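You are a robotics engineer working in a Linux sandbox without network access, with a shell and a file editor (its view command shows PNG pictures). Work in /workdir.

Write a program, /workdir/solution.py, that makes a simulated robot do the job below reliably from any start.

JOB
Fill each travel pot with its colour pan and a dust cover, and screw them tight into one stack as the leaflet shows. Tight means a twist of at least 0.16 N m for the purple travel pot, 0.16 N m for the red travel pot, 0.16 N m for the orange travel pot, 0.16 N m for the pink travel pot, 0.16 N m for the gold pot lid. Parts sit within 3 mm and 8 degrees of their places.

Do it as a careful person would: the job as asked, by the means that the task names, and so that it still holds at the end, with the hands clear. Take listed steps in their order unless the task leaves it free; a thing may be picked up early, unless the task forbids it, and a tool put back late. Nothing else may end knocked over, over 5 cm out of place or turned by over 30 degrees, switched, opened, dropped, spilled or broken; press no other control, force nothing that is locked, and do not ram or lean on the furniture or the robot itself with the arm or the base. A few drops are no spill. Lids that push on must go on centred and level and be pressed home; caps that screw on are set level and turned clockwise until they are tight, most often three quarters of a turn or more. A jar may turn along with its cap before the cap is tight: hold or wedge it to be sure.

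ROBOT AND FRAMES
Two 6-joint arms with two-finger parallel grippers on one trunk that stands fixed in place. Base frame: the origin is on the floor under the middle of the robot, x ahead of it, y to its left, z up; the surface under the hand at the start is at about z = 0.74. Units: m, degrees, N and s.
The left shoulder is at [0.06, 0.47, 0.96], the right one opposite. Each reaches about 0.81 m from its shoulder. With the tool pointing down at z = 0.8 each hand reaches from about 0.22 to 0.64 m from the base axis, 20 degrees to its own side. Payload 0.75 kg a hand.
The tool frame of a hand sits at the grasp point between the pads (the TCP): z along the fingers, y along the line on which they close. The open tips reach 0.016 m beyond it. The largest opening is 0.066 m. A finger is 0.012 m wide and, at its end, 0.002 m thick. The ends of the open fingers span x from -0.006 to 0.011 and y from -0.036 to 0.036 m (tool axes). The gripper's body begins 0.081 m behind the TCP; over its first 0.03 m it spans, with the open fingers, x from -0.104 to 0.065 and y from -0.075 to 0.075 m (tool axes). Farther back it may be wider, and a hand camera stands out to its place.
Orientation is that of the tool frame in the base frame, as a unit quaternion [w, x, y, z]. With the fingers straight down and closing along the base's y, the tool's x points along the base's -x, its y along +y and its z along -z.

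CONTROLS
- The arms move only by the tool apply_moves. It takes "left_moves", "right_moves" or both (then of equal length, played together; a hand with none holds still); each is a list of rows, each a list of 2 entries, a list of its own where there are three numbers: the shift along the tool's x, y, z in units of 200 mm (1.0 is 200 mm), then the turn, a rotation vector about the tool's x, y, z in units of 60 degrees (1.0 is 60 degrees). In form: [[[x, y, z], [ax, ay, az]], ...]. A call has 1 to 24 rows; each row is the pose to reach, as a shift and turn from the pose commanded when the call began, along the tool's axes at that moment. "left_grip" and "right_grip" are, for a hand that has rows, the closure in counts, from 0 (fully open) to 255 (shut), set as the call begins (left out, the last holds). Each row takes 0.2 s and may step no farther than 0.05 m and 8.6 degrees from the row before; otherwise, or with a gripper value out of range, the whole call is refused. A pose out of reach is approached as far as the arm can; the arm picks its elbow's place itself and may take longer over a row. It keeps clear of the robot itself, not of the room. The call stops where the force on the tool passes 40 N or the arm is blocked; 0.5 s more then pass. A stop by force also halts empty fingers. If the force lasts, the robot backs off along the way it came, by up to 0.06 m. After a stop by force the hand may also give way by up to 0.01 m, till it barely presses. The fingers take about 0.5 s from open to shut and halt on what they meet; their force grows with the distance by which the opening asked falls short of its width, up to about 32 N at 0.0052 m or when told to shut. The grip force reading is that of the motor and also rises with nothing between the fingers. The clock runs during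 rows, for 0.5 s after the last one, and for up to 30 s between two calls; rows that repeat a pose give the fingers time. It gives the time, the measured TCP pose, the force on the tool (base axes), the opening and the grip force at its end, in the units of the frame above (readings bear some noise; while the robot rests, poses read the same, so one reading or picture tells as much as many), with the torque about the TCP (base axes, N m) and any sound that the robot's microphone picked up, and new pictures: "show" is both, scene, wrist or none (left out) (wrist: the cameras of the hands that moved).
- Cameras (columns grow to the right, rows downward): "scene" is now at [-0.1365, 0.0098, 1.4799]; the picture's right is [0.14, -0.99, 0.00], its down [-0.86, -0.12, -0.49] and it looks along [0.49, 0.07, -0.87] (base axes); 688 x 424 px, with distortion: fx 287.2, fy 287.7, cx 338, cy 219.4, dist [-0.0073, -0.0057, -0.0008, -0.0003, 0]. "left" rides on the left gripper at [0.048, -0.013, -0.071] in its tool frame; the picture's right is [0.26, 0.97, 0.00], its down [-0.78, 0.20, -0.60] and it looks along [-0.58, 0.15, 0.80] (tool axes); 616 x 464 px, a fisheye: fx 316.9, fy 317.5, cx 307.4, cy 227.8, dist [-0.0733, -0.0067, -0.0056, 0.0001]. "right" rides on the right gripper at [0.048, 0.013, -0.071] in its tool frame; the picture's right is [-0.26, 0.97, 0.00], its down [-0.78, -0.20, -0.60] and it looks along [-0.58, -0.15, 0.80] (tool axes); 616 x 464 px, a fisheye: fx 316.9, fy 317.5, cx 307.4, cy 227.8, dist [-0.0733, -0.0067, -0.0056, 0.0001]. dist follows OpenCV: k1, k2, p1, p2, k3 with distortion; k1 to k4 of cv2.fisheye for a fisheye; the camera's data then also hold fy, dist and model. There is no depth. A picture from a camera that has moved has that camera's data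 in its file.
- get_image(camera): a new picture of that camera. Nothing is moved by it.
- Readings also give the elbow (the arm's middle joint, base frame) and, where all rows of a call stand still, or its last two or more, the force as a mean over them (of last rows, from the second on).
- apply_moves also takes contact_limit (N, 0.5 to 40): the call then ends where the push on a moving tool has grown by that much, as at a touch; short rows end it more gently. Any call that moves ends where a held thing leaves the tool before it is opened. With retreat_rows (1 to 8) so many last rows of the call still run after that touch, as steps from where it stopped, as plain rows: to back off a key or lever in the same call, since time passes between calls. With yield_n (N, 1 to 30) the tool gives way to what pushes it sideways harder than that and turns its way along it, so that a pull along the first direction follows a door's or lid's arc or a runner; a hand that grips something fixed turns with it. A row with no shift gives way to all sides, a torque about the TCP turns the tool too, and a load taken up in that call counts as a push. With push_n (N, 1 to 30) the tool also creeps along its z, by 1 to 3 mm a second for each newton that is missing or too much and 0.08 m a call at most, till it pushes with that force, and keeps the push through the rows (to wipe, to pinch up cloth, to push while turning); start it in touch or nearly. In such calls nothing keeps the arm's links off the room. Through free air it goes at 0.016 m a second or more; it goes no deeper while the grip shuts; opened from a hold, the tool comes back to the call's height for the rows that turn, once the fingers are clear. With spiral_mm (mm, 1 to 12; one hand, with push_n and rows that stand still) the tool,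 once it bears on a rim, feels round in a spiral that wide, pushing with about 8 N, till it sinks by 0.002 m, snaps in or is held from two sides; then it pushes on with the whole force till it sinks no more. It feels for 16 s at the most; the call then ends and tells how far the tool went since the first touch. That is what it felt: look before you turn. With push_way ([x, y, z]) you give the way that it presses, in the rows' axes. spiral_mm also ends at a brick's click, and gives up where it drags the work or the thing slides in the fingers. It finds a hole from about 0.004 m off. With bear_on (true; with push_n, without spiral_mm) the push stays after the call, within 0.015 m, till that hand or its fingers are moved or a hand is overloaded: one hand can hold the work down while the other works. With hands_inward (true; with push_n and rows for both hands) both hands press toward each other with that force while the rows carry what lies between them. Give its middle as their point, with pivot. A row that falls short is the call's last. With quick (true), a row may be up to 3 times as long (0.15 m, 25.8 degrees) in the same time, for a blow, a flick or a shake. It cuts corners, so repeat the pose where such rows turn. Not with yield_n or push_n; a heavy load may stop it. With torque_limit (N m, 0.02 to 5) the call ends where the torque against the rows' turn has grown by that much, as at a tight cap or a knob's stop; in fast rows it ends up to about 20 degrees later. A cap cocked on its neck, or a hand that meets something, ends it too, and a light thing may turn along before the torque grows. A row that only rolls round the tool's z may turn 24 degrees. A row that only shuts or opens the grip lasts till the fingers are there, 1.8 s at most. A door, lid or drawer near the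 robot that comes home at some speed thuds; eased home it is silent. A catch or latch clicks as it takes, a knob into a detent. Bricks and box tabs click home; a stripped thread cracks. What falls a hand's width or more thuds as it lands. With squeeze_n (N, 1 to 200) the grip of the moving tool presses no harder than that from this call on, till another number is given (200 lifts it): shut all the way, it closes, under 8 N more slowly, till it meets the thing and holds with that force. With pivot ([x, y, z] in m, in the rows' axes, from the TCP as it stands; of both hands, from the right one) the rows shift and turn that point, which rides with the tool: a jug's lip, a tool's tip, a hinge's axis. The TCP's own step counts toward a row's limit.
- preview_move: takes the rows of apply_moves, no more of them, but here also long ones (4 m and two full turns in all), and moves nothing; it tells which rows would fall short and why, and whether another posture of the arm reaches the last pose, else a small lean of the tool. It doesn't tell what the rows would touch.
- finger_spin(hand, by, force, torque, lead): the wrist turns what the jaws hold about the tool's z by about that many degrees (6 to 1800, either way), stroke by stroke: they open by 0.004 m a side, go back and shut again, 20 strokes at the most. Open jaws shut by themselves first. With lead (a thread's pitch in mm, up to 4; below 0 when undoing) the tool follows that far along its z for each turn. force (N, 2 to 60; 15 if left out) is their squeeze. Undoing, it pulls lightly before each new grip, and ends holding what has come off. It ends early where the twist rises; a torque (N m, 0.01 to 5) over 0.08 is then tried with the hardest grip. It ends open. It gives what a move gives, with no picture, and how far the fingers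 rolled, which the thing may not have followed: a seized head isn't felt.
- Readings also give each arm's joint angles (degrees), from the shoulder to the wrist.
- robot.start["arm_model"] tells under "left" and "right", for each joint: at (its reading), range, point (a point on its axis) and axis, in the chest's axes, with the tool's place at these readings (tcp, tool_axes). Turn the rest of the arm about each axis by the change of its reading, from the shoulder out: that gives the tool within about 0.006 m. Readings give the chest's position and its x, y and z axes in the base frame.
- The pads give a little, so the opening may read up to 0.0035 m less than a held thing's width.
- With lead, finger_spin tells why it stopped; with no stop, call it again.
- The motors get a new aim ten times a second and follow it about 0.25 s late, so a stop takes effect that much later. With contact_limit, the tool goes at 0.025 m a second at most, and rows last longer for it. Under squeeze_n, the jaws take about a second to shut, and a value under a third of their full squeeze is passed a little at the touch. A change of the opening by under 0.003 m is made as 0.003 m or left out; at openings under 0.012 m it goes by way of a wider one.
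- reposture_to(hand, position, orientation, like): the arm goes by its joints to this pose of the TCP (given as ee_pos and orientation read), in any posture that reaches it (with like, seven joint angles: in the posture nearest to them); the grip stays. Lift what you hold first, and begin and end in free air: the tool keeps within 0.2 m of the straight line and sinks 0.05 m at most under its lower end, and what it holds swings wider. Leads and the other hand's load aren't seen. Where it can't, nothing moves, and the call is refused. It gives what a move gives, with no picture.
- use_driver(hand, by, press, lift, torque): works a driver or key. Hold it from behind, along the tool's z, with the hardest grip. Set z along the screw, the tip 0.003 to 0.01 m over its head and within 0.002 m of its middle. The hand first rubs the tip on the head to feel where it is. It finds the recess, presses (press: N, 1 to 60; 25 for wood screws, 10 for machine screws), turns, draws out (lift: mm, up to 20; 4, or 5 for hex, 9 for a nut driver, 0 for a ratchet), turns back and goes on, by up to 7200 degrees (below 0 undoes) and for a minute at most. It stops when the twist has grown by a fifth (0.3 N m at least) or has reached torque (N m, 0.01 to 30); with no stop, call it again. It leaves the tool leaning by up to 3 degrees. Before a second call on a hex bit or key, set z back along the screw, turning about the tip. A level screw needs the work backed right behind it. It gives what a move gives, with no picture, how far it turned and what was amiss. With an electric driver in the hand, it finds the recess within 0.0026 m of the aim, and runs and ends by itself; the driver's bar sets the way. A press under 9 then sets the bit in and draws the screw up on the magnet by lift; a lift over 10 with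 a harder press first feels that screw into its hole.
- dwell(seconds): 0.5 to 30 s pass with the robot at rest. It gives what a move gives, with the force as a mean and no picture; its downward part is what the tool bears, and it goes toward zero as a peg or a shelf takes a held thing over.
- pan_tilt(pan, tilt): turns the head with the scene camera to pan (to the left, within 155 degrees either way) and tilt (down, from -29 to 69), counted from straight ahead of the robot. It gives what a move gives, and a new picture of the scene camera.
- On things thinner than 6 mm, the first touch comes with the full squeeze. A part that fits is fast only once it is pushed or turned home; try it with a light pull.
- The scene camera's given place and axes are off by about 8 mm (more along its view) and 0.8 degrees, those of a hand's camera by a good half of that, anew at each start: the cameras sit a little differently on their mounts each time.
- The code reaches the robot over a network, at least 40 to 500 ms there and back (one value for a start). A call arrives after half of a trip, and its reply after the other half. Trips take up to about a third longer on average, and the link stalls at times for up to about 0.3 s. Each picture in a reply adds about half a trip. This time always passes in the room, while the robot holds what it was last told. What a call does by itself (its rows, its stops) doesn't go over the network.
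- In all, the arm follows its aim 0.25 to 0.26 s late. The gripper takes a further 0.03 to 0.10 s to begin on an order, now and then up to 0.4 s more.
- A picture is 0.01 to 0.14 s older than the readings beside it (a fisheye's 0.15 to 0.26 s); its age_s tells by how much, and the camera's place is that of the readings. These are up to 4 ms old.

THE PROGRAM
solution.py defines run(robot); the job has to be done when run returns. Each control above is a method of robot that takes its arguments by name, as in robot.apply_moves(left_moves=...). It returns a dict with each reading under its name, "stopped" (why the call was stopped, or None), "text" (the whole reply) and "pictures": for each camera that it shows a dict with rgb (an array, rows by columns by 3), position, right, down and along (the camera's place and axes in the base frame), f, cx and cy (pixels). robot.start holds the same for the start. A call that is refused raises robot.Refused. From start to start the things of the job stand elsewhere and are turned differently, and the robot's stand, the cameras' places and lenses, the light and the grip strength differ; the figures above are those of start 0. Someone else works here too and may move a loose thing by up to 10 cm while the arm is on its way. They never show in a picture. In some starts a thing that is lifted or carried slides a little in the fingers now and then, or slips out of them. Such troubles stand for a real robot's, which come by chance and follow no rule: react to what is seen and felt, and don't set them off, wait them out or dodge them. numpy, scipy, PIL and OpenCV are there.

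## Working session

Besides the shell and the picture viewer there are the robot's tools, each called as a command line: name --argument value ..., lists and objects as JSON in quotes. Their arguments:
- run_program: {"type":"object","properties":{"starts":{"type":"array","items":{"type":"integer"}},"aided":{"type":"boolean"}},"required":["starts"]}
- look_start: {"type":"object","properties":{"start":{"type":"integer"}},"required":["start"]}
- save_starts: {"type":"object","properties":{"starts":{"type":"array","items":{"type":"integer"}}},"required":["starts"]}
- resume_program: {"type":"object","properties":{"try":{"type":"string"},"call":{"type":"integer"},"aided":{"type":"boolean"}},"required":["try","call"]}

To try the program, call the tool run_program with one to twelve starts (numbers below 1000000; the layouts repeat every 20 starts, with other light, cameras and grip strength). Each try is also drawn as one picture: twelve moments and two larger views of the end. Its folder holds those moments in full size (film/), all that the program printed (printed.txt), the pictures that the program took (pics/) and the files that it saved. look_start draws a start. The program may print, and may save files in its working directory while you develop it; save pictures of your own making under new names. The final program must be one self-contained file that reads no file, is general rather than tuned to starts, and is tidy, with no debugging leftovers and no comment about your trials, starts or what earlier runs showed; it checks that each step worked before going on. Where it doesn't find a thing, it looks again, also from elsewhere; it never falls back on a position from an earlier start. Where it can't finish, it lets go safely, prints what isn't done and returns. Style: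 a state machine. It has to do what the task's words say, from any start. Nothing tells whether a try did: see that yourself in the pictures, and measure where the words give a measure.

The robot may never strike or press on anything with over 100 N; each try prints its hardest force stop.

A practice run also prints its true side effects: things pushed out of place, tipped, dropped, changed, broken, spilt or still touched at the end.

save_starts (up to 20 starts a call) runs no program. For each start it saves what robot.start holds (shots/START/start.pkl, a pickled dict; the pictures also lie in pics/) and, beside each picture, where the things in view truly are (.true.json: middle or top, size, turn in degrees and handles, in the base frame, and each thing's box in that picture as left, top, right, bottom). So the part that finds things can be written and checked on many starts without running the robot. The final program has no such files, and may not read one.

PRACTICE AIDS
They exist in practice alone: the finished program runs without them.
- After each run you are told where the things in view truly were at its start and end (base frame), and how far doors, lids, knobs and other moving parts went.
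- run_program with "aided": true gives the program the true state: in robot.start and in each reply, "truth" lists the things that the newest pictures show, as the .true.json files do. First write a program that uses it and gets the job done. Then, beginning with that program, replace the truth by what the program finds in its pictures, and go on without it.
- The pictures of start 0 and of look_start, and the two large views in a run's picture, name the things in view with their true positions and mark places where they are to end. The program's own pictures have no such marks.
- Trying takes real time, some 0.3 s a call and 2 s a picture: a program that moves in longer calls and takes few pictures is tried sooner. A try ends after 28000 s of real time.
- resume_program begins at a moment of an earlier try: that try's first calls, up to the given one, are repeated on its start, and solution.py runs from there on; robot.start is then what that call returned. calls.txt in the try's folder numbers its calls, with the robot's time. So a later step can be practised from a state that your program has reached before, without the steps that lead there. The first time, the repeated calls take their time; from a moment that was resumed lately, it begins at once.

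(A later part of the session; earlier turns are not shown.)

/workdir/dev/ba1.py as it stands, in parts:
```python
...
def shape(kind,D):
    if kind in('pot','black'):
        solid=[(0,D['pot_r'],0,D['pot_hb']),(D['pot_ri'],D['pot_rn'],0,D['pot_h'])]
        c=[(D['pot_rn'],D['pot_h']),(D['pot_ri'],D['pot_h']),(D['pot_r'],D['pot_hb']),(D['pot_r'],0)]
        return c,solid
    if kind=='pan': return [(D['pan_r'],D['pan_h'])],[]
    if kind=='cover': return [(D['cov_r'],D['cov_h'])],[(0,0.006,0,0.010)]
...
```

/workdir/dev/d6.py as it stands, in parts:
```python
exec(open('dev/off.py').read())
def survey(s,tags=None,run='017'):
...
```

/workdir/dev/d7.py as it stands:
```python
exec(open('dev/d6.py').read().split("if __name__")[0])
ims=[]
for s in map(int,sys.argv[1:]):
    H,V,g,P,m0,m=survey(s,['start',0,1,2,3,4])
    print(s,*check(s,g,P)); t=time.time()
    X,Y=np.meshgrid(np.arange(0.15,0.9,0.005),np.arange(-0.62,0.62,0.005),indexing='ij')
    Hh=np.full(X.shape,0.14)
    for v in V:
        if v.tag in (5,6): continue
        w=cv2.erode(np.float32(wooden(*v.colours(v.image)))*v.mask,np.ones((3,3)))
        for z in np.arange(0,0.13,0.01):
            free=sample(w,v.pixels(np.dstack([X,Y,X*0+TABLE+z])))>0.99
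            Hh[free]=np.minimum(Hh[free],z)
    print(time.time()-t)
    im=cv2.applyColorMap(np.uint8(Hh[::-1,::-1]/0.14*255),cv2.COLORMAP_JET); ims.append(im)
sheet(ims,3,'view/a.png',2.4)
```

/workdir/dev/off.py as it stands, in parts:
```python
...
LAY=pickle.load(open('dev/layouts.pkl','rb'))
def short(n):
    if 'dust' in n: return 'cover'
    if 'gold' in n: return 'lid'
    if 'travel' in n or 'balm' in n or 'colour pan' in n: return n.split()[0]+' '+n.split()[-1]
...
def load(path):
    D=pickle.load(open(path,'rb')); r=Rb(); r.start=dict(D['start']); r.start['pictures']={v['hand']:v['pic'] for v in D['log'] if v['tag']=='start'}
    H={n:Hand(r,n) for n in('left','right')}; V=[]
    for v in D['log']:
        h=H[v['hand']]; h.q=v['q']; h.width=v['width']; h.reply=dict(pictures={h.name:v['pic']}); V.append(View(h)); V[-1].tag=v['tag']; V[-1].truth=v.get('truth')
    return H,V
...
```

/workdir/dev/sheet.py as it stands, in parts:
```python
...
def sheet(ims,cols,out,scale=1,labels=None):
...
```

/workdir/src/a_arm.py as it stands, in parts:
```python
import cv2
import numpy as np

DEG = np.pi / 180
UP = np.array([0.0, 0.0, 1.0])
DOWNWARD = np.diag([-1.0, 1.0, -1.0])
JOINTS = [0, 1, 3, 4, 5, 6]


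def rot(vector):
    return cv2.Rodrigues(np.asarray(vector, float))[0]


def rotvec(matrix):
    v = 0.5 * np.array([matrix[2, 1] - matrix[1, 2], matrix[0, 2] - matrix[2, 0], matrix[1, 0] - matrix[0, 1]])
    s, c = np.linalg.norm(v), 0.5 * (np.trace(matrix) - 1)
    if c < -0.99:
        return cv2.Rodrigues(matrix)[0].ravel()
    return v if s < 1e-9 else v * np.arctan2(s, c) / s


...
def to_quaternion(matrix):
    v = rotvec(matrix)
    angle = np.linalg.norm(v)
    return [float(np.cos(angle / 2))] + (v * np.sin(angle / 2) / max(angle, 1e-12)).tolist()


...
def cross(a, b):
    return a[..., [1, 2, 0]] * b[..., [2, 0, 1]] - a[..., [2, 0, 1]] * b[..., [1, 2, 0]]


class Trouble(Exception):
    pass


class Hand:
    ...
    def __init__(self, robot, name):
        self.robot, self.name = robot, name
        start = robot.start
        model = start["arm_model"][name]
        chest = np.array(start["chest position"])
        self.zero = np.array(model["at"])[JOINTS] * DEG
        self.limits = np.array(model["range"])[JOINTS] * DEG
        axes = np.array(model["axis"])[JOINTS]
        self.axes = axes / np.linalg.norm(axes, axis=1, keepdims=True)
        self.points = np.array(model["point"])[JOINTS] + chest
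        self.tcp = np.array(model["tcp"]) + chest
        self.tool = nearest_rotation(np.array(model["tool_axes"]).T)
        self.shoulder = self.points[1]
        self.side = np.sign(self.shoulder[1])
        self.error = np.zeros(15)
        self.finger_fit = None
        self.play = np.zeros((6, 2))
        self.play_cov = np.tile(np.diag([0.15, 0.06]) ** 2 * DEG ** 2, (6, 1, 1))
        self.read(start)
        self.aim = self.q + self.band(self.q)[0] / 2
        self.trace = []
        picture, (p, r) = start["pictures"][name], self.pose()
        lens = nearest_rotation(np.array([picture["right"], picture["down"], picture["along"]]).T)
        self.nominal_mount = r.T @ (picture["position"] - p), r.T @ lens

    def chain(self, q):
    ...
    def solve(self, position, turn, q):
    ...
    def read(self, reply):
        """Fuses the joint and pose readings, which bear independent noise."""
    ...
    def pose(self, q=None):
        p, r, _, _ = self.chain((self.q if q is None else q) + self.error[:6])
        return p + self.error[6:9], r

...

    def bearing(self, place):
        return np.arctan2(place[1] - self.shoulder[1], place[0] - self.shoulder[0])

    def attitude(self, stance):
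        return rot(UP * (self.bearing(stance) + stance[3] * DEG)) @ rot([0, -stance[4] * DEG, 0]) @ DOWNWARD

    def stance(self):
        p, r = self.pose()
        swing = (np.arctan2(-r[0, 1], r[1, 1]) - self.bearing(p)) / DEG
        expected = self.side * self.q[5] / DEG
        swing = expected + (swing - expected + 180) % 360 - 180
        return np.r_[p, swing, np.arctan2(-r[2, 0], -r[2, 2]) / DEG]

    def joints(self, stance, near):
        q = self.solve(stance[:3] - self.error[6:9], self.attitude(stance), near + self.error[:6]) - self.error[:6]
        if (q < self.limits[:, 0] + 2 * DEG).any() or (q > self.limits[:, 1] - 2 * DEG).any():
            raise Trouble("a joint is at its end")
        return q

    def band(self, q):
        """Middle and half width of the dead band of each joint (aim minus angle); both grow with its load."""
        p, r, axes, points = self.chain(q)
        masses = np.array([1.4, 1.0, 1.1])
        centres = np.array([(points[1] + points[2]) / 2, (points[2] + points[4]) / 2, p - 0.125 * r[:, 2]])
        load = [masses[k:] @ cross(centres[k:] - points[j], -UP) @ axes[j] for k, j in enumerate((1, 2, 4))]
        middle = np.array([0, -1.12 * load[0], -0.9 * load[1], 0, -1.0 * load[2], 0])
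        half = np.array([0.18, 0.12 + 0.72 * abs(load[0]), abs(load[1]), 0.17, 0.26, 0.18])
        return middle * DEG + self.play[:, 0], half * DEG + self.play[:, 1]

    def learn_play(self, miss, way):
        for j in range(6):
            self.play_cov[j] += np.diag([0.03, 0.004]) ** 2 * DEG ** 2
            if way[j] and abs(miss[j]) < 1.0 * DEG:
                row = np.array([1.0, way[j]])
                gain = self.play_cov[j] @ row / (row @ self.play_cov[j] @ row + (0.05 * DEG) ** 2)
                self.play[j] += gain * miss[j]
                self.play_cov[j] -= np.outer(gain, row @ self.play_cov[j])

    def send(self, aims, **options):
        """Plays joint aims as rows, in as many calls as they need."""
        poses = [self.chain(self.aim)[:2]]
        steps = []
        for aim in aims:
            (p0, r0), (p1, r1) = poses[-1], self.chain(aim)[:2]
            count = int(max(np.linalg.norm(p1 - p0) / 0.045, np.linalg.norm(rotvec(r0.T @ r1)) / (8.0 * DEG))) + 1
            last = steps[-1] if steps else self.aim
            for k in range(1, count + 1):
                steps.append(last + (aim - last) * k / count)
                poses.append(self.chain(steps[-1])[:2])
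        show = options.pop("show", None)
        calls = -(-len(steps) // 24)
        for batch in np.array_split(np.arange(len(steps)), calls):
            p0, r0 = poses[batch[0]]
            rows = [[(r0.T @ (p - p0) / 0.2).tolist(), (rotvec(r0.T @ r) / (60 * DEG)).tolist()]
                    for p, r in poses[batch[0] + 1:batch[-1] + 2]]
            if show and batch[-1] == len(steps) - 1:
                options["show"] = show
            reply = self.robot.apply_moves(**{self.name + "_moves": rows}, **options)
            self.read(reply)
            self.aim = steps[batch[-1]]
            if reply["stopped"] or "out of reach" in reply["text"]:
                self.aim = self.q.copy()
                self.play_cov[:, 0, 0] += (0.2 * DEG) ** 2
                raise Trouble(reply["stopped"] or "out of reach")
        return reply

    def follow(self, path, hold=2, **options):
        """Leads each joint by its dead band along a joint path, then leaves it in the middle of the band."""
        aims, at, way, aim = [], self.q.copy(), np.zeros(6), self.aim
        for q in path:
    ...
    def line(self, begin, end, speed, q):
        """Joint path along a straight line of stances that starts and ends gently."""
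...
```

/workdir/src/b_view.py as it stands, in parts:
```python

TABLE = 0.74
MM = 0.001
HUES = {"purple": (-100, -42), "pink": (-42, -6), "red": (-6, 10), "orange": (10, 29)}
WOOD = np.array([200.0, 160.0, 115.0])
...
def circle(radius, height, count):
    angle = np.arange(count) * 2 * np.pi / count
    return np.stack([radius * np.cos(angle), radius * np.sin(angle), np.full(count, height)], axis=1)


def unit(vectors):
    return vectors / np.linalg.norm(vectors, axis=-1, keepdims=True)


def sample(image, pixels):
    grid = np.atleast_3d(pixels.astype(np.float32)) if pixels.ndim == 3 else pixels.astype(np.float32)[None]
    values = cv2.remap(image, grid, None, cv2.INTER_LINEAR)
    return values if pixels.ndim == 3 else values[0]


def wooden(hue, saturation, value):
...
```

```bash
cd /workdir && cat dev/e7.py && cat dev/base.py && cat dev/sheet.py dev/plot.py && python3 -c "
import pickle
L=pickle.load(open('dev/layouts.pkl','rb'))
for x in L[0]: print(x)
" | cut -c1-260
```

```text
def run(robot):
    b=B(robot); h='right'; N=('purple travel','black balm')
    def rep(tag):
        r=b.last; P=find(r,N[0]);K=find(r,N[1])
        lag=np.degrees(logR(b.pose(h)[1].T@b.cmd[h][1]))[2]
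        s=f"{tag} F {r[h+'_wrist_force']} Mz {r[h+'_moment'][2]} lag {lag:.2f} q7 {r[h+'_joint angles'][6]} w {r[h+'_gripper_width']} L {r['left_ee_pos']} {r['left_gripper_width']}"
        if P and K: s+=f" | {P['centre']} t{P['tilt']} {K['centre']} t{K['tilt']} yaw {P['yaw']} {K['yaw']} rel {(K['yaw']-P['yaw'])%360}"
        ex=[l for l in r['text'].split('\n') if not l.startswith(('left_','right_','clock','chest','head','taken'))]
        print(s,r['stopped'] or '',ex or '')
    p=b.pose(h)[0]; R=reach_pose(h,p,0,0)
    b.go(h,*b.cmd[h],hold=3,right_grip=0)
    b.go(h,p+[0,0,0.09],b.cmd[h][1])
    robot.reposture_to(hand=h,position=list(p+[0,0,0.09]),orientation=R2q(R)); b.cmd[h]=(p+[0,0,0.09],R)
    # holder direction
    d=p-SH['left']; az=np.degrees(np.arctan2(d[1],d[0]))
    R=Rz(az)@DOWN@Rz(180)@Rz(0)
    R=Rz(az)@DOWN     # camera (+x) toward the holder
    b.go(h,p+[0,0,0.09],R)
    servo(b,h,p+[0,0,0.001],R); b.go(h,*b.cmd[h],hold=3,right_grip=255,show='wrist'); rep('grip')
    up=0.075
    servo(b,h,p+[0,0,up],R); snap(b,h); rep('lift')
    K=np.array(find(b.last,N[1])['centre'])-[0,0,0.006]
    RL=Rz(az)@Ry(-90)@DOWN; u=RL[:,2]
    pre=K-0.09*u+[0,0,0.04]
    r=robot.reposture_to(hand='left',position=list(pre),orientation=R2q(RL)); b.cmd['left']=(pre,RL); b.rec(r)
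    servo(b,'left',K-0.06*u,RL)
    c=b.cmd['left']
    print(robot.preview_move(left_moves=[[[0,0,k*0.01/0.2],[0,0,0]] for k in range(1,12)])['text'])
    b.go('left',c[0]+0.06*u,c[1],step=0.01,hold=1); rep('in')
    servo(b,'left',K,RL,show='both'); b.go('left',*b.cmd['left'],show='both'); rep('in')
    b.go('left',*b.cmd['left'],hold=4,left_grip=255,show='both'); snap(b,h); rep('hold')
    for i in range(22):
        b.go(h,b.cmd[h][0],b.cmd[h][1]@Rz(4),hold=1,show='wrist'); rep('turn')
    b.go(h,b.cmd[h][0],b.pose(h)[1],hold=1,show='wrist'); rep('relax')
    b.save()
import numpy as np, cv2, pickle, time
from scipy.spatial.transform import Rotation as Rot

def q2R(q): return Rot.from_quat([q[1],q[2],q[3],q[0]]).as_matrix()
def R2q(R):
    q=Rot.from_matrix(R).as_quat(); return [q[3],q[0],q[1],q[2]]
def rv(v): return Rot.from_rotvec(np.asarray(v,float)).as_matrix()
def logR(R): return Rot.from_matrix(R).as_rotvec()
DOWN=np.diag([-1.,1.,-1.])
def Rz(d): return rv([0,0,np.radians(d)])
def Ry(d): return rv([0,np.radians(d),0])
def Rx(d): return rv([np.radians(d),0,0])
np.set_printoptions(precision=4,suppress=True,linewidth=200)

class B:
    def __init__(s,robot):
        s.r=robot; s.last=robot.start; s.log=[]
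        s.cmd={h:s.pose(h) for h in ('left','right')}
    def pose(s,h): return np.array(s.last[h+'_ee_pos']),q2R(s.last[h+'_orientation'])
    def rec(s,r,tag=''):
        s.last=r; s.log.append((tag,r,{h:s.cmd[h] for h in s.cmd})); return r
    def go(s,h,p,R,step=0.03,ang=7,hold=0,**kw):
        while True:
            p0,R0=s.cmd[h]
            d=R0.T@(np.asarray(p)-p0); w=logR(R0.T@R)
            n=max(1,int(np.ceil(max(np.linalg.norm(d)/step,np.degrees(np.linalg.norm(w))/ang))))
            m=min(n,24-hold)
            rows=[[list(d*(i+1)/n/0.2),list(np.degrees(w)*(i+1)/n/60)] for i in range(m)]
            if m==n: rows+=[rows[-1]]*hold
            k=dict(kw)
            if m<n: k.pop('show',None)
            r=s.r.apply_moves(**{h+'_moves':rows},**k)
            s.cmd[h]=(p0+R0@d*m/n,R0@rv(w*m/n))
            s.rec(r,'go')
            if r['stopped']:
                print('STOP',r['stopped']); s.cmd[h]=s.pose(h); return r
            if m==n: return r
    def save(s,name='log.pkl'):
        pickle.dump(s.log,open(name,'wb'))
SH={'left':np.array([0.06,0.47,0.96]),'right':np.array([0.06,-0.47,0.96])}
def reach_pose(h,p,roll=0,tilt=None,lim=0.58):
    p=np.asarray(p,float); d=p-SH[h]; az=np.degrees(np.arctan2(d[1],d[0]))
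    for t in ([tilt] if tilt is not None else range(0,70,2)):
        R=Rz(az)@Ry(-t)@DOWN@Rz(roll)
        if np.linalg.norm(p-0.2*R[:,2]-SH[h])<lim: return R
    return None
def truth(r):
    t=r.get('truth')
    return t
def find(r,name):
    for t in r.get('truth') or []:
        if name in t['name']: return t
def brief(b,h,tag='',names=()):
    r=b.last; pm,Rm=b.pose(h)
    s=f"[{r['clock']}] {tag} p {pm} e {(pm-b.cmd[h][0])*1000} de {np.round(np.degrees(logR(Rm@b.cmd[h][1].T)),1)} F {r[h+'_wrist_force']} M {r[h+'_moment']} w {r[h+'_gripper_width']} gf {r[h+'_finger_force']} q7 {r[h+'_joint angles'][6]}"
    for n in names:
        t=find(r,n)
        if t: s+=f"\n      {n}: {t['centre']} yaw {t['yaw']} tilt {t['tilt']} z {t['foot_top_z']}"
    extra=[l for l in r['text'].split('\n') if not l.startswith(('left_','right_','clock','chest','head','left joints','right joints'))]
    print(s, extra if extra else '', r['stopped'] or '')
def servo(b,h,p,R,n=4,tol=0.0007,**kw):
    b.go(h,p,R,hold=1,**kw)
    for i in range(n):
        pm,Rm=b.pose(h); e=np.asarray(p)-pm
        if np.linalg.norm(e)<tol: break
        b.go(h,b.cmd[h][0]+e*0.8,rv(0.7*logR(R@Rm.T))@b.cmd[h][1],hold=1)
def snap(b,cam):
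    r=b.r.get_image(camera=cam); 
    if 'clock' not in r:
        r={**b.last,**r}
    return b.rec(r,'snap')
import sys,cv2,numpy as np,glob,os
def sheet(ims,cols,out,scale=1,labels=None):
    ims=[cv2.resize(i,None,fx=scale,fy=scale,interpolation=cv2.INTER_CUBIC if scale>1 else cv2.INTER_AREA) for i in ims]
    H=max(i.shape[0] for i in ims);W=max(i.shape[1] for i in ims)
    o=[]
    for k,i in enumerate(ims):
        z=np.zeros((H,W,3),np.uint8); z[:i.shape[0],:i.shape[1]]=i
        if labels: cv2.putText(z,str(labels[k]),(3,14),0,0.5,(0,0,0),3);cv2.putText(z,str(labels[k]),(3,14),0,0.5,(0,255,255),1)
        o.append(z)
    while len(o)%cols: o.append(o[0]*0)
    cv2.imwrite(out,np.vstack([np.hstack(o[i:i+cols]) for i in range(0,len(o),cols)]))
if __name__=='__main__':
    cols=int(sys.argv[1]);sc=float(sys.argv[2]);fs=sys.argv[3:]
    sheet([cv2.imread(f) for f in fs],cols,'/workdir/view/a.png',sc,[os.path.basename(f)[:-4] for f in fs])
import numpy as np,cv2
COL=[(200,0,0),(0,0,220),(0,150,0),(0,150,220),(200,0,200),(150,150,0),(0,0,0),(120,120,120)]
def panel(series,title='',W=330,H=280,line=False,ylim=None,xlim=None):
    im=np.full((H,W,3),255,np.uint8)
    xs=np.concatenate([np.asarray(s[0],float) for s in series]);ys=np.concatenate([np.asarray(s[1],float) for s in series])
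    x0,x1=xlim or (np.nanmin(xs),np.nanmax(xs));y0,y1=ylim or (np.nanmin(ys),np.nanmax(ys))
    if x1==x0:x1+=1
    if y1==y0:y1+=1
    fx=lambda x:int(45+(x-x0)/(x1-x0)*(W-55)); fy=lambda y:int(H-22-(y-y0)/(y1-y0)*(H-44))
    def ticks(a,b):
        st=10**np.floor(np.log10((b-a)/3)); st*= 5 if (b-a)/st>20 else 2 if (b-a)/st>8 else 1
        return np.arange(np.ceil(a/st),np.floor(b/st)+1)*st
    for t in ticks(x0,x1):
        cv2.line(im,(fx(t),20),(fx(t),H-20),(150,)*3 if abs(t)<1e-12 else (225,)*3);cv2.putText(im,f'{t:.4g}',(fx(t)-10,H-6),0,0.35,(0,0,0))
    for t in ticks(y0,y1):
        cv2.line(im,(42,fy(t)),(W-8,fy(t)),(150,)*3 if abs(t)<1e-12 else (225,)*3);cv2.putText(im,f'{t:.4g}',(2,fy(t)+4),0,0.35,(0,0,0))
    for k,s in enumerate(series):
        pts=[(fx(x),fy(y)) for x,y in zip(*s[:2]) if np.isfinite(x) and np.isfinite(y)]
        for p in pts: cv2.circle(im,p,2,COL[k%8],-1)
        if line and len(pts)>1: cv2.polylines(im,[np.array(pts,np.int32)],False,COL[k%8],1,cv2.LINE_AA)
    cv2.putText(im,title,(45,14),0,0.45,(0,0,0));return im
def grid(ps,cols,out='/workdir/view/a.png'):
    while len(ps)%cols: ps=ps+[ps[0]*0+255]
    cv2.imwrite(out,np.vstack([np.hstack(ps[i:i+cols]) for i in range(0,len(ps),cols)]))
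{'name': 'black balm pot', 'centre': [0.536, -0.113, 0.756], 'size': [0.05, 0.05, 0.032], 'yaw': 122.0, 'tilt': 0, 'foot_top_z': [0.74, 0.771], 'box': [54, 157, 86, 182]}
{'name': 'purple colour pan', 'centre': [0.371, -0.239, 0.745], 'size': [0.036, 0.036, 0.011], 'yaw': 27.0, 'tilt': 0, 'foot_top_z': [0.74, 0.751], 'box': [16, 53, 46, 96]}
{'name': 'dust cover', 'centre': [0.278, -0.207, 0.745], 'size': [0.037, 0.037, 0.01], 'yaw': 70.0, 'tilt': 0, 'foot_top_z': [0.74, 0.75], 'box': [37, -6, 74, 40]}
{'name': 'red colour pan', 'centre': [0.516, 0.042, 0.745], 'size': [0.036, 0.036, 0.011], 'yaw': 69.0, 'tilt': 0, 'foot_top_z': [0.74, 0.751]}
{'name': 'dust cover', 'centre': [0.503, -0.248, 0.745], 'size': [0.037, 0.037, 0.01], 'yaw': -5.0, 'tilt': 0, 'foot_top_z': [0.74, 0.75], 'box': [19, 134, 35, 163]}
{'name': 'orange colour pan', 'centre': [0.329, -0.125, 0.745], 'size': [0.036, 0.036, 0.011], 'yaw': -118.0, 'tilt': 0, 'foot_top_z': [0.74, 0.751], 'box': [54, 15, 95, 62]}
{'name': 'dust cover', 'centre': [0.435, -0.111, 0.745], 'size': [0.037, 0.037, 0.01], 'yaw': -30.0, 'tilt': 0, 'foot_top_z': [0.74, 0.75], 'box': [60, 92, 86, 128]}
{'name': 'pink colour pan', 'centre': [0.427, 0.035, 0.745], 'size': [0.036, 0.036, 0.011], 'yaw': -9.0, 'tilt': 0, 'foot_top_z': [0.74, 0.751], 'box': [139, 92, 177, 131]}
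{'name': 'dust cover', 'centre': [0.403, 0.196, 0.745], 'size': [0.037, 0.037, 0.01], 'yaw': 149.0, 'tilt': 0, 'foot_top_z': [0.74, 0.75], 'box': [288, 98, 326, 131]}
{'name': 'purple travel pot', 'centre': [0.486, 0.112, 0.756], 'size': [0.05, 0.05, 0.032], 'yaw': -14.0, 'tilt': 0, 'foot_top_z': [0.74, 0.771], 'box': [197, 147, 238, 200]}
{'name': 'red travel pot', 'centre': [0.312, 0.094, 0.756], 'size': [0.05, 0.05, 0.032], 'yaw': -107.0, 'tilt': 0, 'foot_top_z': [0.74, 0.771], 'box': [191, -13, 258, 43]}
{'name': 'orange travel pot', 'centre': [0.31, 0.181, 0.756], 'size': [0.05, 0.05, 0.032], 'yaw': -164.0, 'tilt': 0, 'foot_top_z': [0.74, 0.771], 'box': [287, 3, 346, 52]}
{'name': 'pink travel pot', 'centre': [0.586, 0.163, 0.756], 'size': [0.05, 0.05, 0.032], 'yaw': -74.0, 'tilt': 0, 'foot_top_z': [0.74, 0.771], 'box': [224, 231, 266, 275]}
{'name': 'gold pot lid', 'centre': [0.336, -0.047, 0.746], 'size': [0.05, 0.05, 0.013], 'yaw': -76.0, 'tilt': 0, 'foot_top_z': [0.74, 0.753], 'box': [84, 6, 142, 66]}
{'name': 'micellar water bottle', 'centre': [0.328, -0.37, 0.791], 'size': [0.042, 0.042, 0.102], 'yaw': -90.0, 'tilt': 0, 'foot_top_z': [0.74, 0.842]}
{'name': 'white bottle cap', 'centre': [0.398, -0.37, 0.749], 'size': [0.025, 0.025, 0.018], 'yaw': -90.0, 'tilt': 0, 'foot_top_z': [0.74, 0.758]}
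```

View /workdir/start0/pics/000_scene.png

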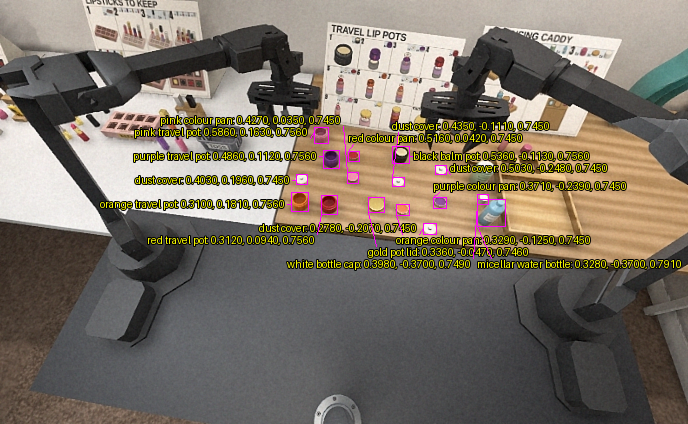

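```bash
cd /workdir && cat > dev/lay.py <<'EOF'
exec(open('dev/off.py').read())
COL={'purple':(160,50,120),'red':(30,30,200),'orange':(0,130,255),'pink':(180,130,255),'black':(0,0,0),'cover':(200,200,200),'lid':(0,215,255)}
def draw(s,S=420,marks=()):
    im=np.full((int(0.62*S),int(1.1*S),3),255,np.uint8)
    f=lambda p:(int((0.55-p[1])*S),int((0.82-p[0])*S))
    for sd in (1,-1):
        cv2.circle(im,f((0.06,0.47*sd)),int(0.59*S),(200,230,200),1)
    cv2.line(im,f((0.2,0)),f((0.8,0)),(230,230,230))
    for x in LAY[s]:
        n=short(x['name'])
        if n: cv2.circle(im,f(x['centre']),int(x['size'][0]/2*S),COL[n.split()[0]],-1 if 'pan' not in n else 2)
        else:
            cv2.circle(im,f(x['centre']),int(min(x['size'][:2])/2*S),(255,100,0),1); cv2.putText(im,x['name'][:9],f(x['centre']),0,0.3,(255,100,0))
    for p,c in marks: cv2.drawMarker(im,f(p),c,cv2.MARKER_CROSS,12,2)
    cv2.putText(im,str(s),(4,16),0,0.6,(0,0,0)); cv2.rectangle(im,(0,0),im.shape[1::-1],(0,0,0))
    return im
if __name__=='__main__':
    sheet([draw(s) for s in range(20)],4,'view/a.png',1)
EOF
python3 dev/lay.py
```

```text
(no output)
```

View /workdir/view/a.png

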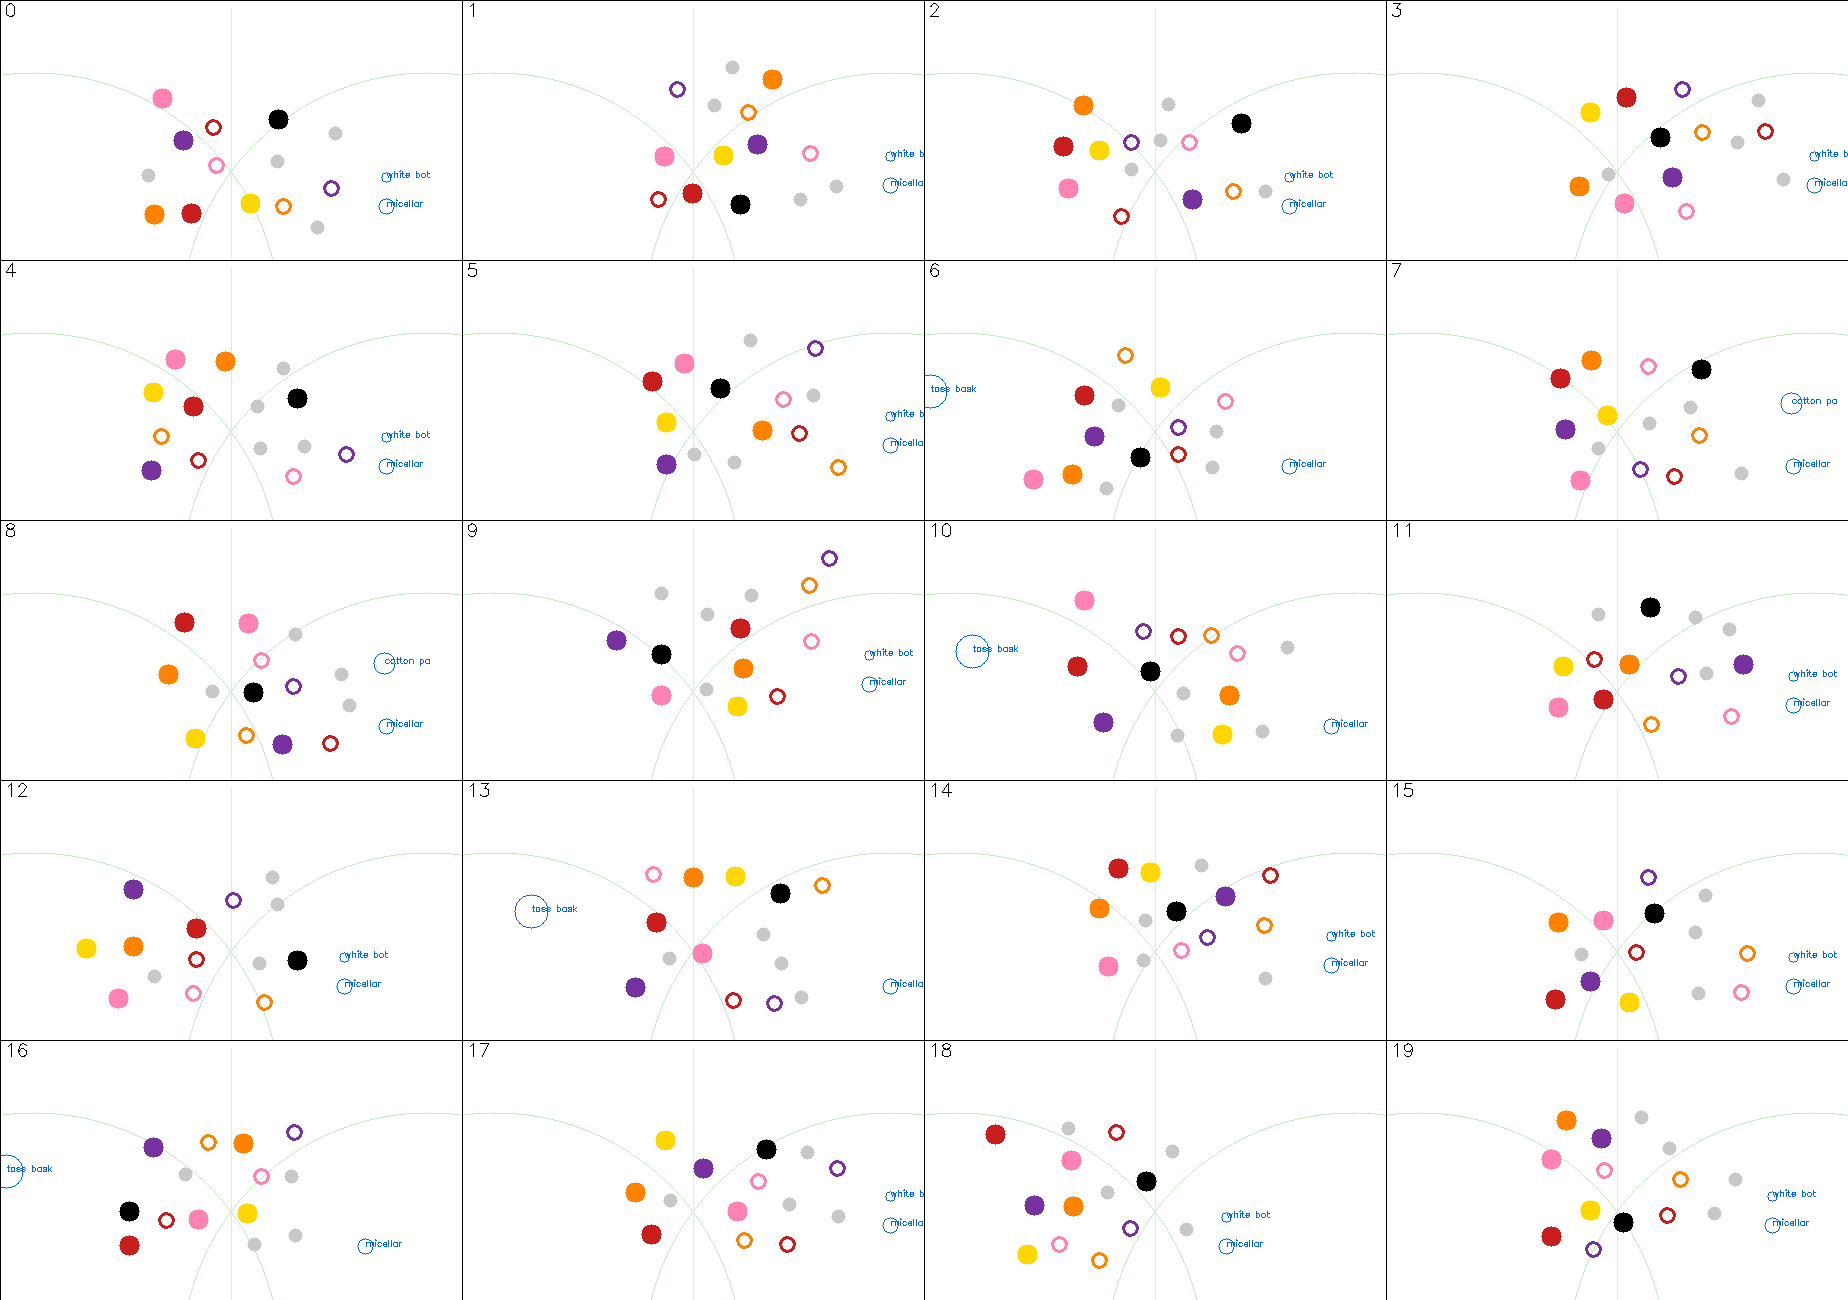

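```bash
cd /workdir && cp -r src src_v0 && python3 - <<'EOF'
s=open('src/a_arm.py').read()
s=s.replace('''import cv2
import numpy as np

DEG = np.pi / 180
UP = np.array([0.0, 0.0, 1.0])
DOWNWARD = np.diag([-1.0, 1.0, -1.0])
JOINTS = [0, 1, 3, 4, 5, 6]
''','''import cv2
import numpy as np
from scipy import ndimage

DEG, MM = np.pi / 180, 0.001
UP = np.array([0.0, 0.0, 1.0])
RISE = np.array([0.0, 0.0, 1.0, 0.0, 0.0])
TABLE = 0.74
JOINTS = [0, 1, 3, 4, 5, 6]
WRIST, REACH, OPEN = 0.2, 0.592, 0.066

# Balls (x, y, z, radius) that cover a finger, counted from its inner face, and the rest of the hand.
FINGER_BALLS = MM * np.array([[1 + side * x, y, z, radius] for side in (-1, 1) for x, y, z, radius in (
    (3, 1, 14, 2), (4, 3, 7, 3.5), (5, 5, -3, 5.5), (8, 10, -18, 9), (8, 16, -42, 14), (8, 31, -44, 13), (12, 25, -64, 19))])
BODY_BALLS = MM * np.array([[x, y, -97, 17] for x in (-20, 0, 20) for y in (-59, -30, 0, 30, 59)] + [
    [-83, -6, -108, 22], [-83, 6, -108, 22], [-55, 0, -112, 22], [47, -13, -79, 19], [47, 13, -79, 19], [45, 0, -103, 22],
    [0, 0, -135, 45], [0, 0, -170, 45], [0, 0, -205, 45]])
''')
s=s.replace('''class Trouble(Exception):''','''def unit(vectors):
    return vectors / np.linalg.norm(vectors, axis=-1, keepdims=True)


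def apart(a, b):
    """Distance as seen from above."""
    return np.hypot(a[..., 0] - b[..., 0], a[..., 1] - b[..., 1])


class Trouble(Exception):''')
s=s.replace("        self.trace = []\n","")
s=s.replace("        self.finger_fit = None\n","        self.finger_fit = self.load = None\n")
a=s.index("    def bearing(self"); b=s.index("    def stance(self")
s=s[:a]+'''    def bearing(self, place):
        return np.arctan2(place[..., 1] - self.shoulder[1], place[..., 0] - self.shoulder[0])

    def attitude(self, stance):
        heading, tilt = self.bearing(stance) + stance[..., 3] * DEG, stance[..., 4:] * DEG
        out = np.stack([np.cos(heading), np.sin(heading), 0 * heading], axis=-1)
        return np.stack([-np.cos(tilt) * out - np.sin(tilt) * UP, cross(UP, out), np.sin(tilt) * out - np.cos(tilt) * UP], axis=-1)

    def bringing(self, point, place, swing, tilt):
        """The stances that bring a point of the tool frame to a place."""
        stance = np.stack(np.broadcast_arrays(*np.moveaxis(place, -1, 0), swing, tilt), axis=-1)
        for _ in range(2):
            stance[..., :3] = place - self.attitude(stance) @ point
        return stance

    def stretch(self, stance):
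        """The line from the shoulder to the wrist."""
        return stance[..., :3] - WRIST * self.attitude(stance)[..., 2] - self.shoulder - self.error[6:9]

    def reaches(self, stance):
        return np.linalg.norm(self.stretch(stance), axis=-1) < REACH

    def balls(self, stance, width, extra=()):
        """Middles and radii of the balls that cover the hand."""
        finger = FINGER_BALLS + [0, width / 2, 0, 0]
        balls = np.vstack([finger, finger * [1, -1, 1, 1], BODY_BALLS, *extra])
        return stance[..., None, :3] + balls[:, :3] @ np.swapaxes(self.attitude(stance), -1, -2), balls[:, 3]

'''+s[b:]
a=s.index("    def joints(self"); b=s.index("        q = self.solve(stance[:3]")
s=s[:a]+'''    def joints(self, stance, near=None):
        if near is None:
            out = np.clip((np.linalg.norm(self.stretch(stance)) - 0.33) / 0.25, 0, 1)
            near = DEG * np.array([-self.side * self.bearing(stance) / DEG, 60 * out - 20, 130 - 60 * out, 0,
                                   70 - stance[4] - 25 * (stance[4] > 60), self.side * stance[3]])
'''+s[b:]
a=s.index("    def learn_play(self")
s=s[:a]+'''    def learn_play(self, miss, way):
        for j in np.flatnonzero(way * (abs(miss) < 1.0 * DEG)):
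            self.play_cov[j] += np.diag([0.015, 0.004]) ** 2 * DEG ** 2
            row = np.array([1.0, way[j]])
            gain = self.play_cov[j] @ row / (row @ self.play_cov[j] @ row + (0.12 * DEG) ** 2)
            self.play[j] += gain * miss[j]
            self.play_cov[j] -= np.outer(gain, row @ self.play_cov[j])

    def resume(self, reply, aim):
        self.read(reply)
        self.aim = aim
        if reply["stopped"] or "out of reach" in reply["text"]:
            self.aim = self.q.copy()
            self.play_cov[:, 0, 0] += (0.2 * DEG) ** 2
            raise Trouble(reply["stopped"] or "out of reach")

    def send(self, aims, width=None, picture=False):
        """Plays joint aims as rows, in as many calls as they need."""
        poses, steps = [self.chain(self.aim)[:2]], [self.aim]
        for aim in aims:
            (p0, r0), (p1, r1), last = poses[-1], self.chain(aim)[:2], steps[-1]
            count = int(max(np.linalg.norm(p1 - p0) / 0.045, np.linalg.norm(rotvec(r0.T @ r1)) / (8.0 * DEG))) + 1
            for k in range(1, count + 1):
                steps.append(last + (aim - last) * k / count)
                poses.append(self.chain(steps[-1])[:2])
        options = {} if width is None else {self.name + "_grip": round(255 * (1 - min(width / OPEN, 1)))}
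        for batch in np.array_split(np.arange(1, len(steps)), (len(steps) + 22) // 24):
            p0, r0 = poses[batch[0] - 1]
            options[self.name + "_moves"] = [[(r0.T @ (p - p0) / 0.2).tolist(), (rotvec(r0.T @ r) / (60 * DEG)).tolist()]
                                             for p, r in poses[batch[0]:batch[-1] + 1]]
            if picture and batch[-1] == len(steps) - 1:
                options["show"] = "wrist"
            self.resume(self.robot.apply_moves(**options), steps[batch[-1]])

    def grip(self, width, picture=False):
        self.send([self.aim], width, picture)

    def go(self, *stances, speed=0.15, free=True, **options):
        """Moves through stances with a gentle start and end. Each joint is led by its dead band, and is left in the
        middle of the band."""
        way_points = np.vstack([self.stance(), *stances])
        steps = np.diff(way_points, axis=0)
        lengths = np.r_[0, np.cumsum(np.maximum(np.linalg.norm(steps[:, :3], axis=1), abs(steps[:, 3:]).sum(axis=1) * speed / 28))]
        count = int(np.ceil(max(lengths[-1] / speed * 7, 16 * np.sqrt(lengths[-1]), 1)))
        begin, q, at, way, aims = self.q, self.q, self.q, np.zeros(6), []
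        for t in np.arange(1, count + 1) / count:
            q = self.joints(np.array([np.interp(lengths[-1] * t * t * (3 - 2 * t), lengths, c) for c in way_points.T]), q)
            middle, half = self.band(q)
            moves = np.abs(q - at) > 0.025 * DEG
            way, at = np.where(moves, np.sign(q - at), way), np.where(moves, q, at)
            aims.append(at + middle + way * half)
        self.send(aims + aims[-1:] * 2 + [at + middle], **options)
        if free:
            self.learn_play(at - self.q, way * (np.abs(self.q - begin) > 0.6 * DEG))

    def settle(self, stance, sideways, upward, tries=5):
        """Goes to a stance and corrects until it is met."""
        for _ in range(tries):
            miss = self.pose()[0] - stance[:3]
            if np.linalg.norm(miss[:2]) < sideways and abs(miss[2]) < upward:
                return
            self.go(stance)

    def swing_to(self, stance):
        """A free move by the joints, which also makes the commanded pose known exactly."""
        q = self.joints(stance)
        aim = q + self.band(q)[0]
        p, r, _, _ = self.chain(aim)
        self.resume(self.robot.reposture_to(hand=self.name, position=p.tolist(), orientation=to_quaternion(r),
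                                            like=np.insert(aim / DEG, 2, 0.0).tolist()), aim)
'''
open('src/a_arm.py','w').write(s)
s=open('src/b_view.py').read()
s=s.replace("TABLE = 0.74\nMM = 0.001\n","")
s=s.replace('''def unit(vectors):
    return vectors / np.linalg.norm(vectors, axis=-1, keepdims=True)


''','')
open('src/b_view.py','w').write(s)
EOF
cat > dev/d8.py <<'EOF'
exec(open('dev/d6.py').read().split("if __name__")[0])
out={}
for s in range(10):
    H,V,g,P,m0,m=survey(s,['start',0,1,2,3,4])
    out[s]=dict(err={n:(h.error,h.finger_fit) for n,h in H.items()},parts=[(m[0].name,len(m),p) for m,p in zip(g,P)])
pickle.dump(out,open('dev/surv.pkl','wb'))
EOF
python3 dev/d8.py; python3 dev/d7.py 0 1 2 6 8 9
```

```text
0 n 14 min cnt 2 off [-0.32 -2.64] yaw 0.13 scale -0.02% rms 0.44 max 0.74 missing [] extra []
0.3350975513458252
1 n 14 min cnt 2 off [3.97 3.01] yaw -0.25 scale -0.01% rms 0.50 max 0.82 missing [] extra []
0.340930700302124
2 n 14 min cnt 2 off [3.4  4.92] yaw -0.33 scale -0.09% rms 0.70 max 1.53 missing [] extra []
0.37843775749206543
6 n 14 min cnt 2 off [5.44 1.35] yaw -0.34 scale -0.10% rms 0.45 max 0.75 missing [] extra [('lid', 1, 0.62, [0.516, -0.001], 'start')]
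0.36176443099975586
8 n 14 min cnt 1 off [0.54 0.35] yaw 0.19 scale 0.07% rms 0.44 max 0.63 missing [] extra [('pink pan', 1, 1.0, [0.486, -0.075], 1)]
0.3385493755340576
9 n 14 min cnt 2 off [-3.79  2.42] yaw -0.04 scale 0.11% rms 0.60 max 1.43 missing [] extra []
0.32955074310302734
```

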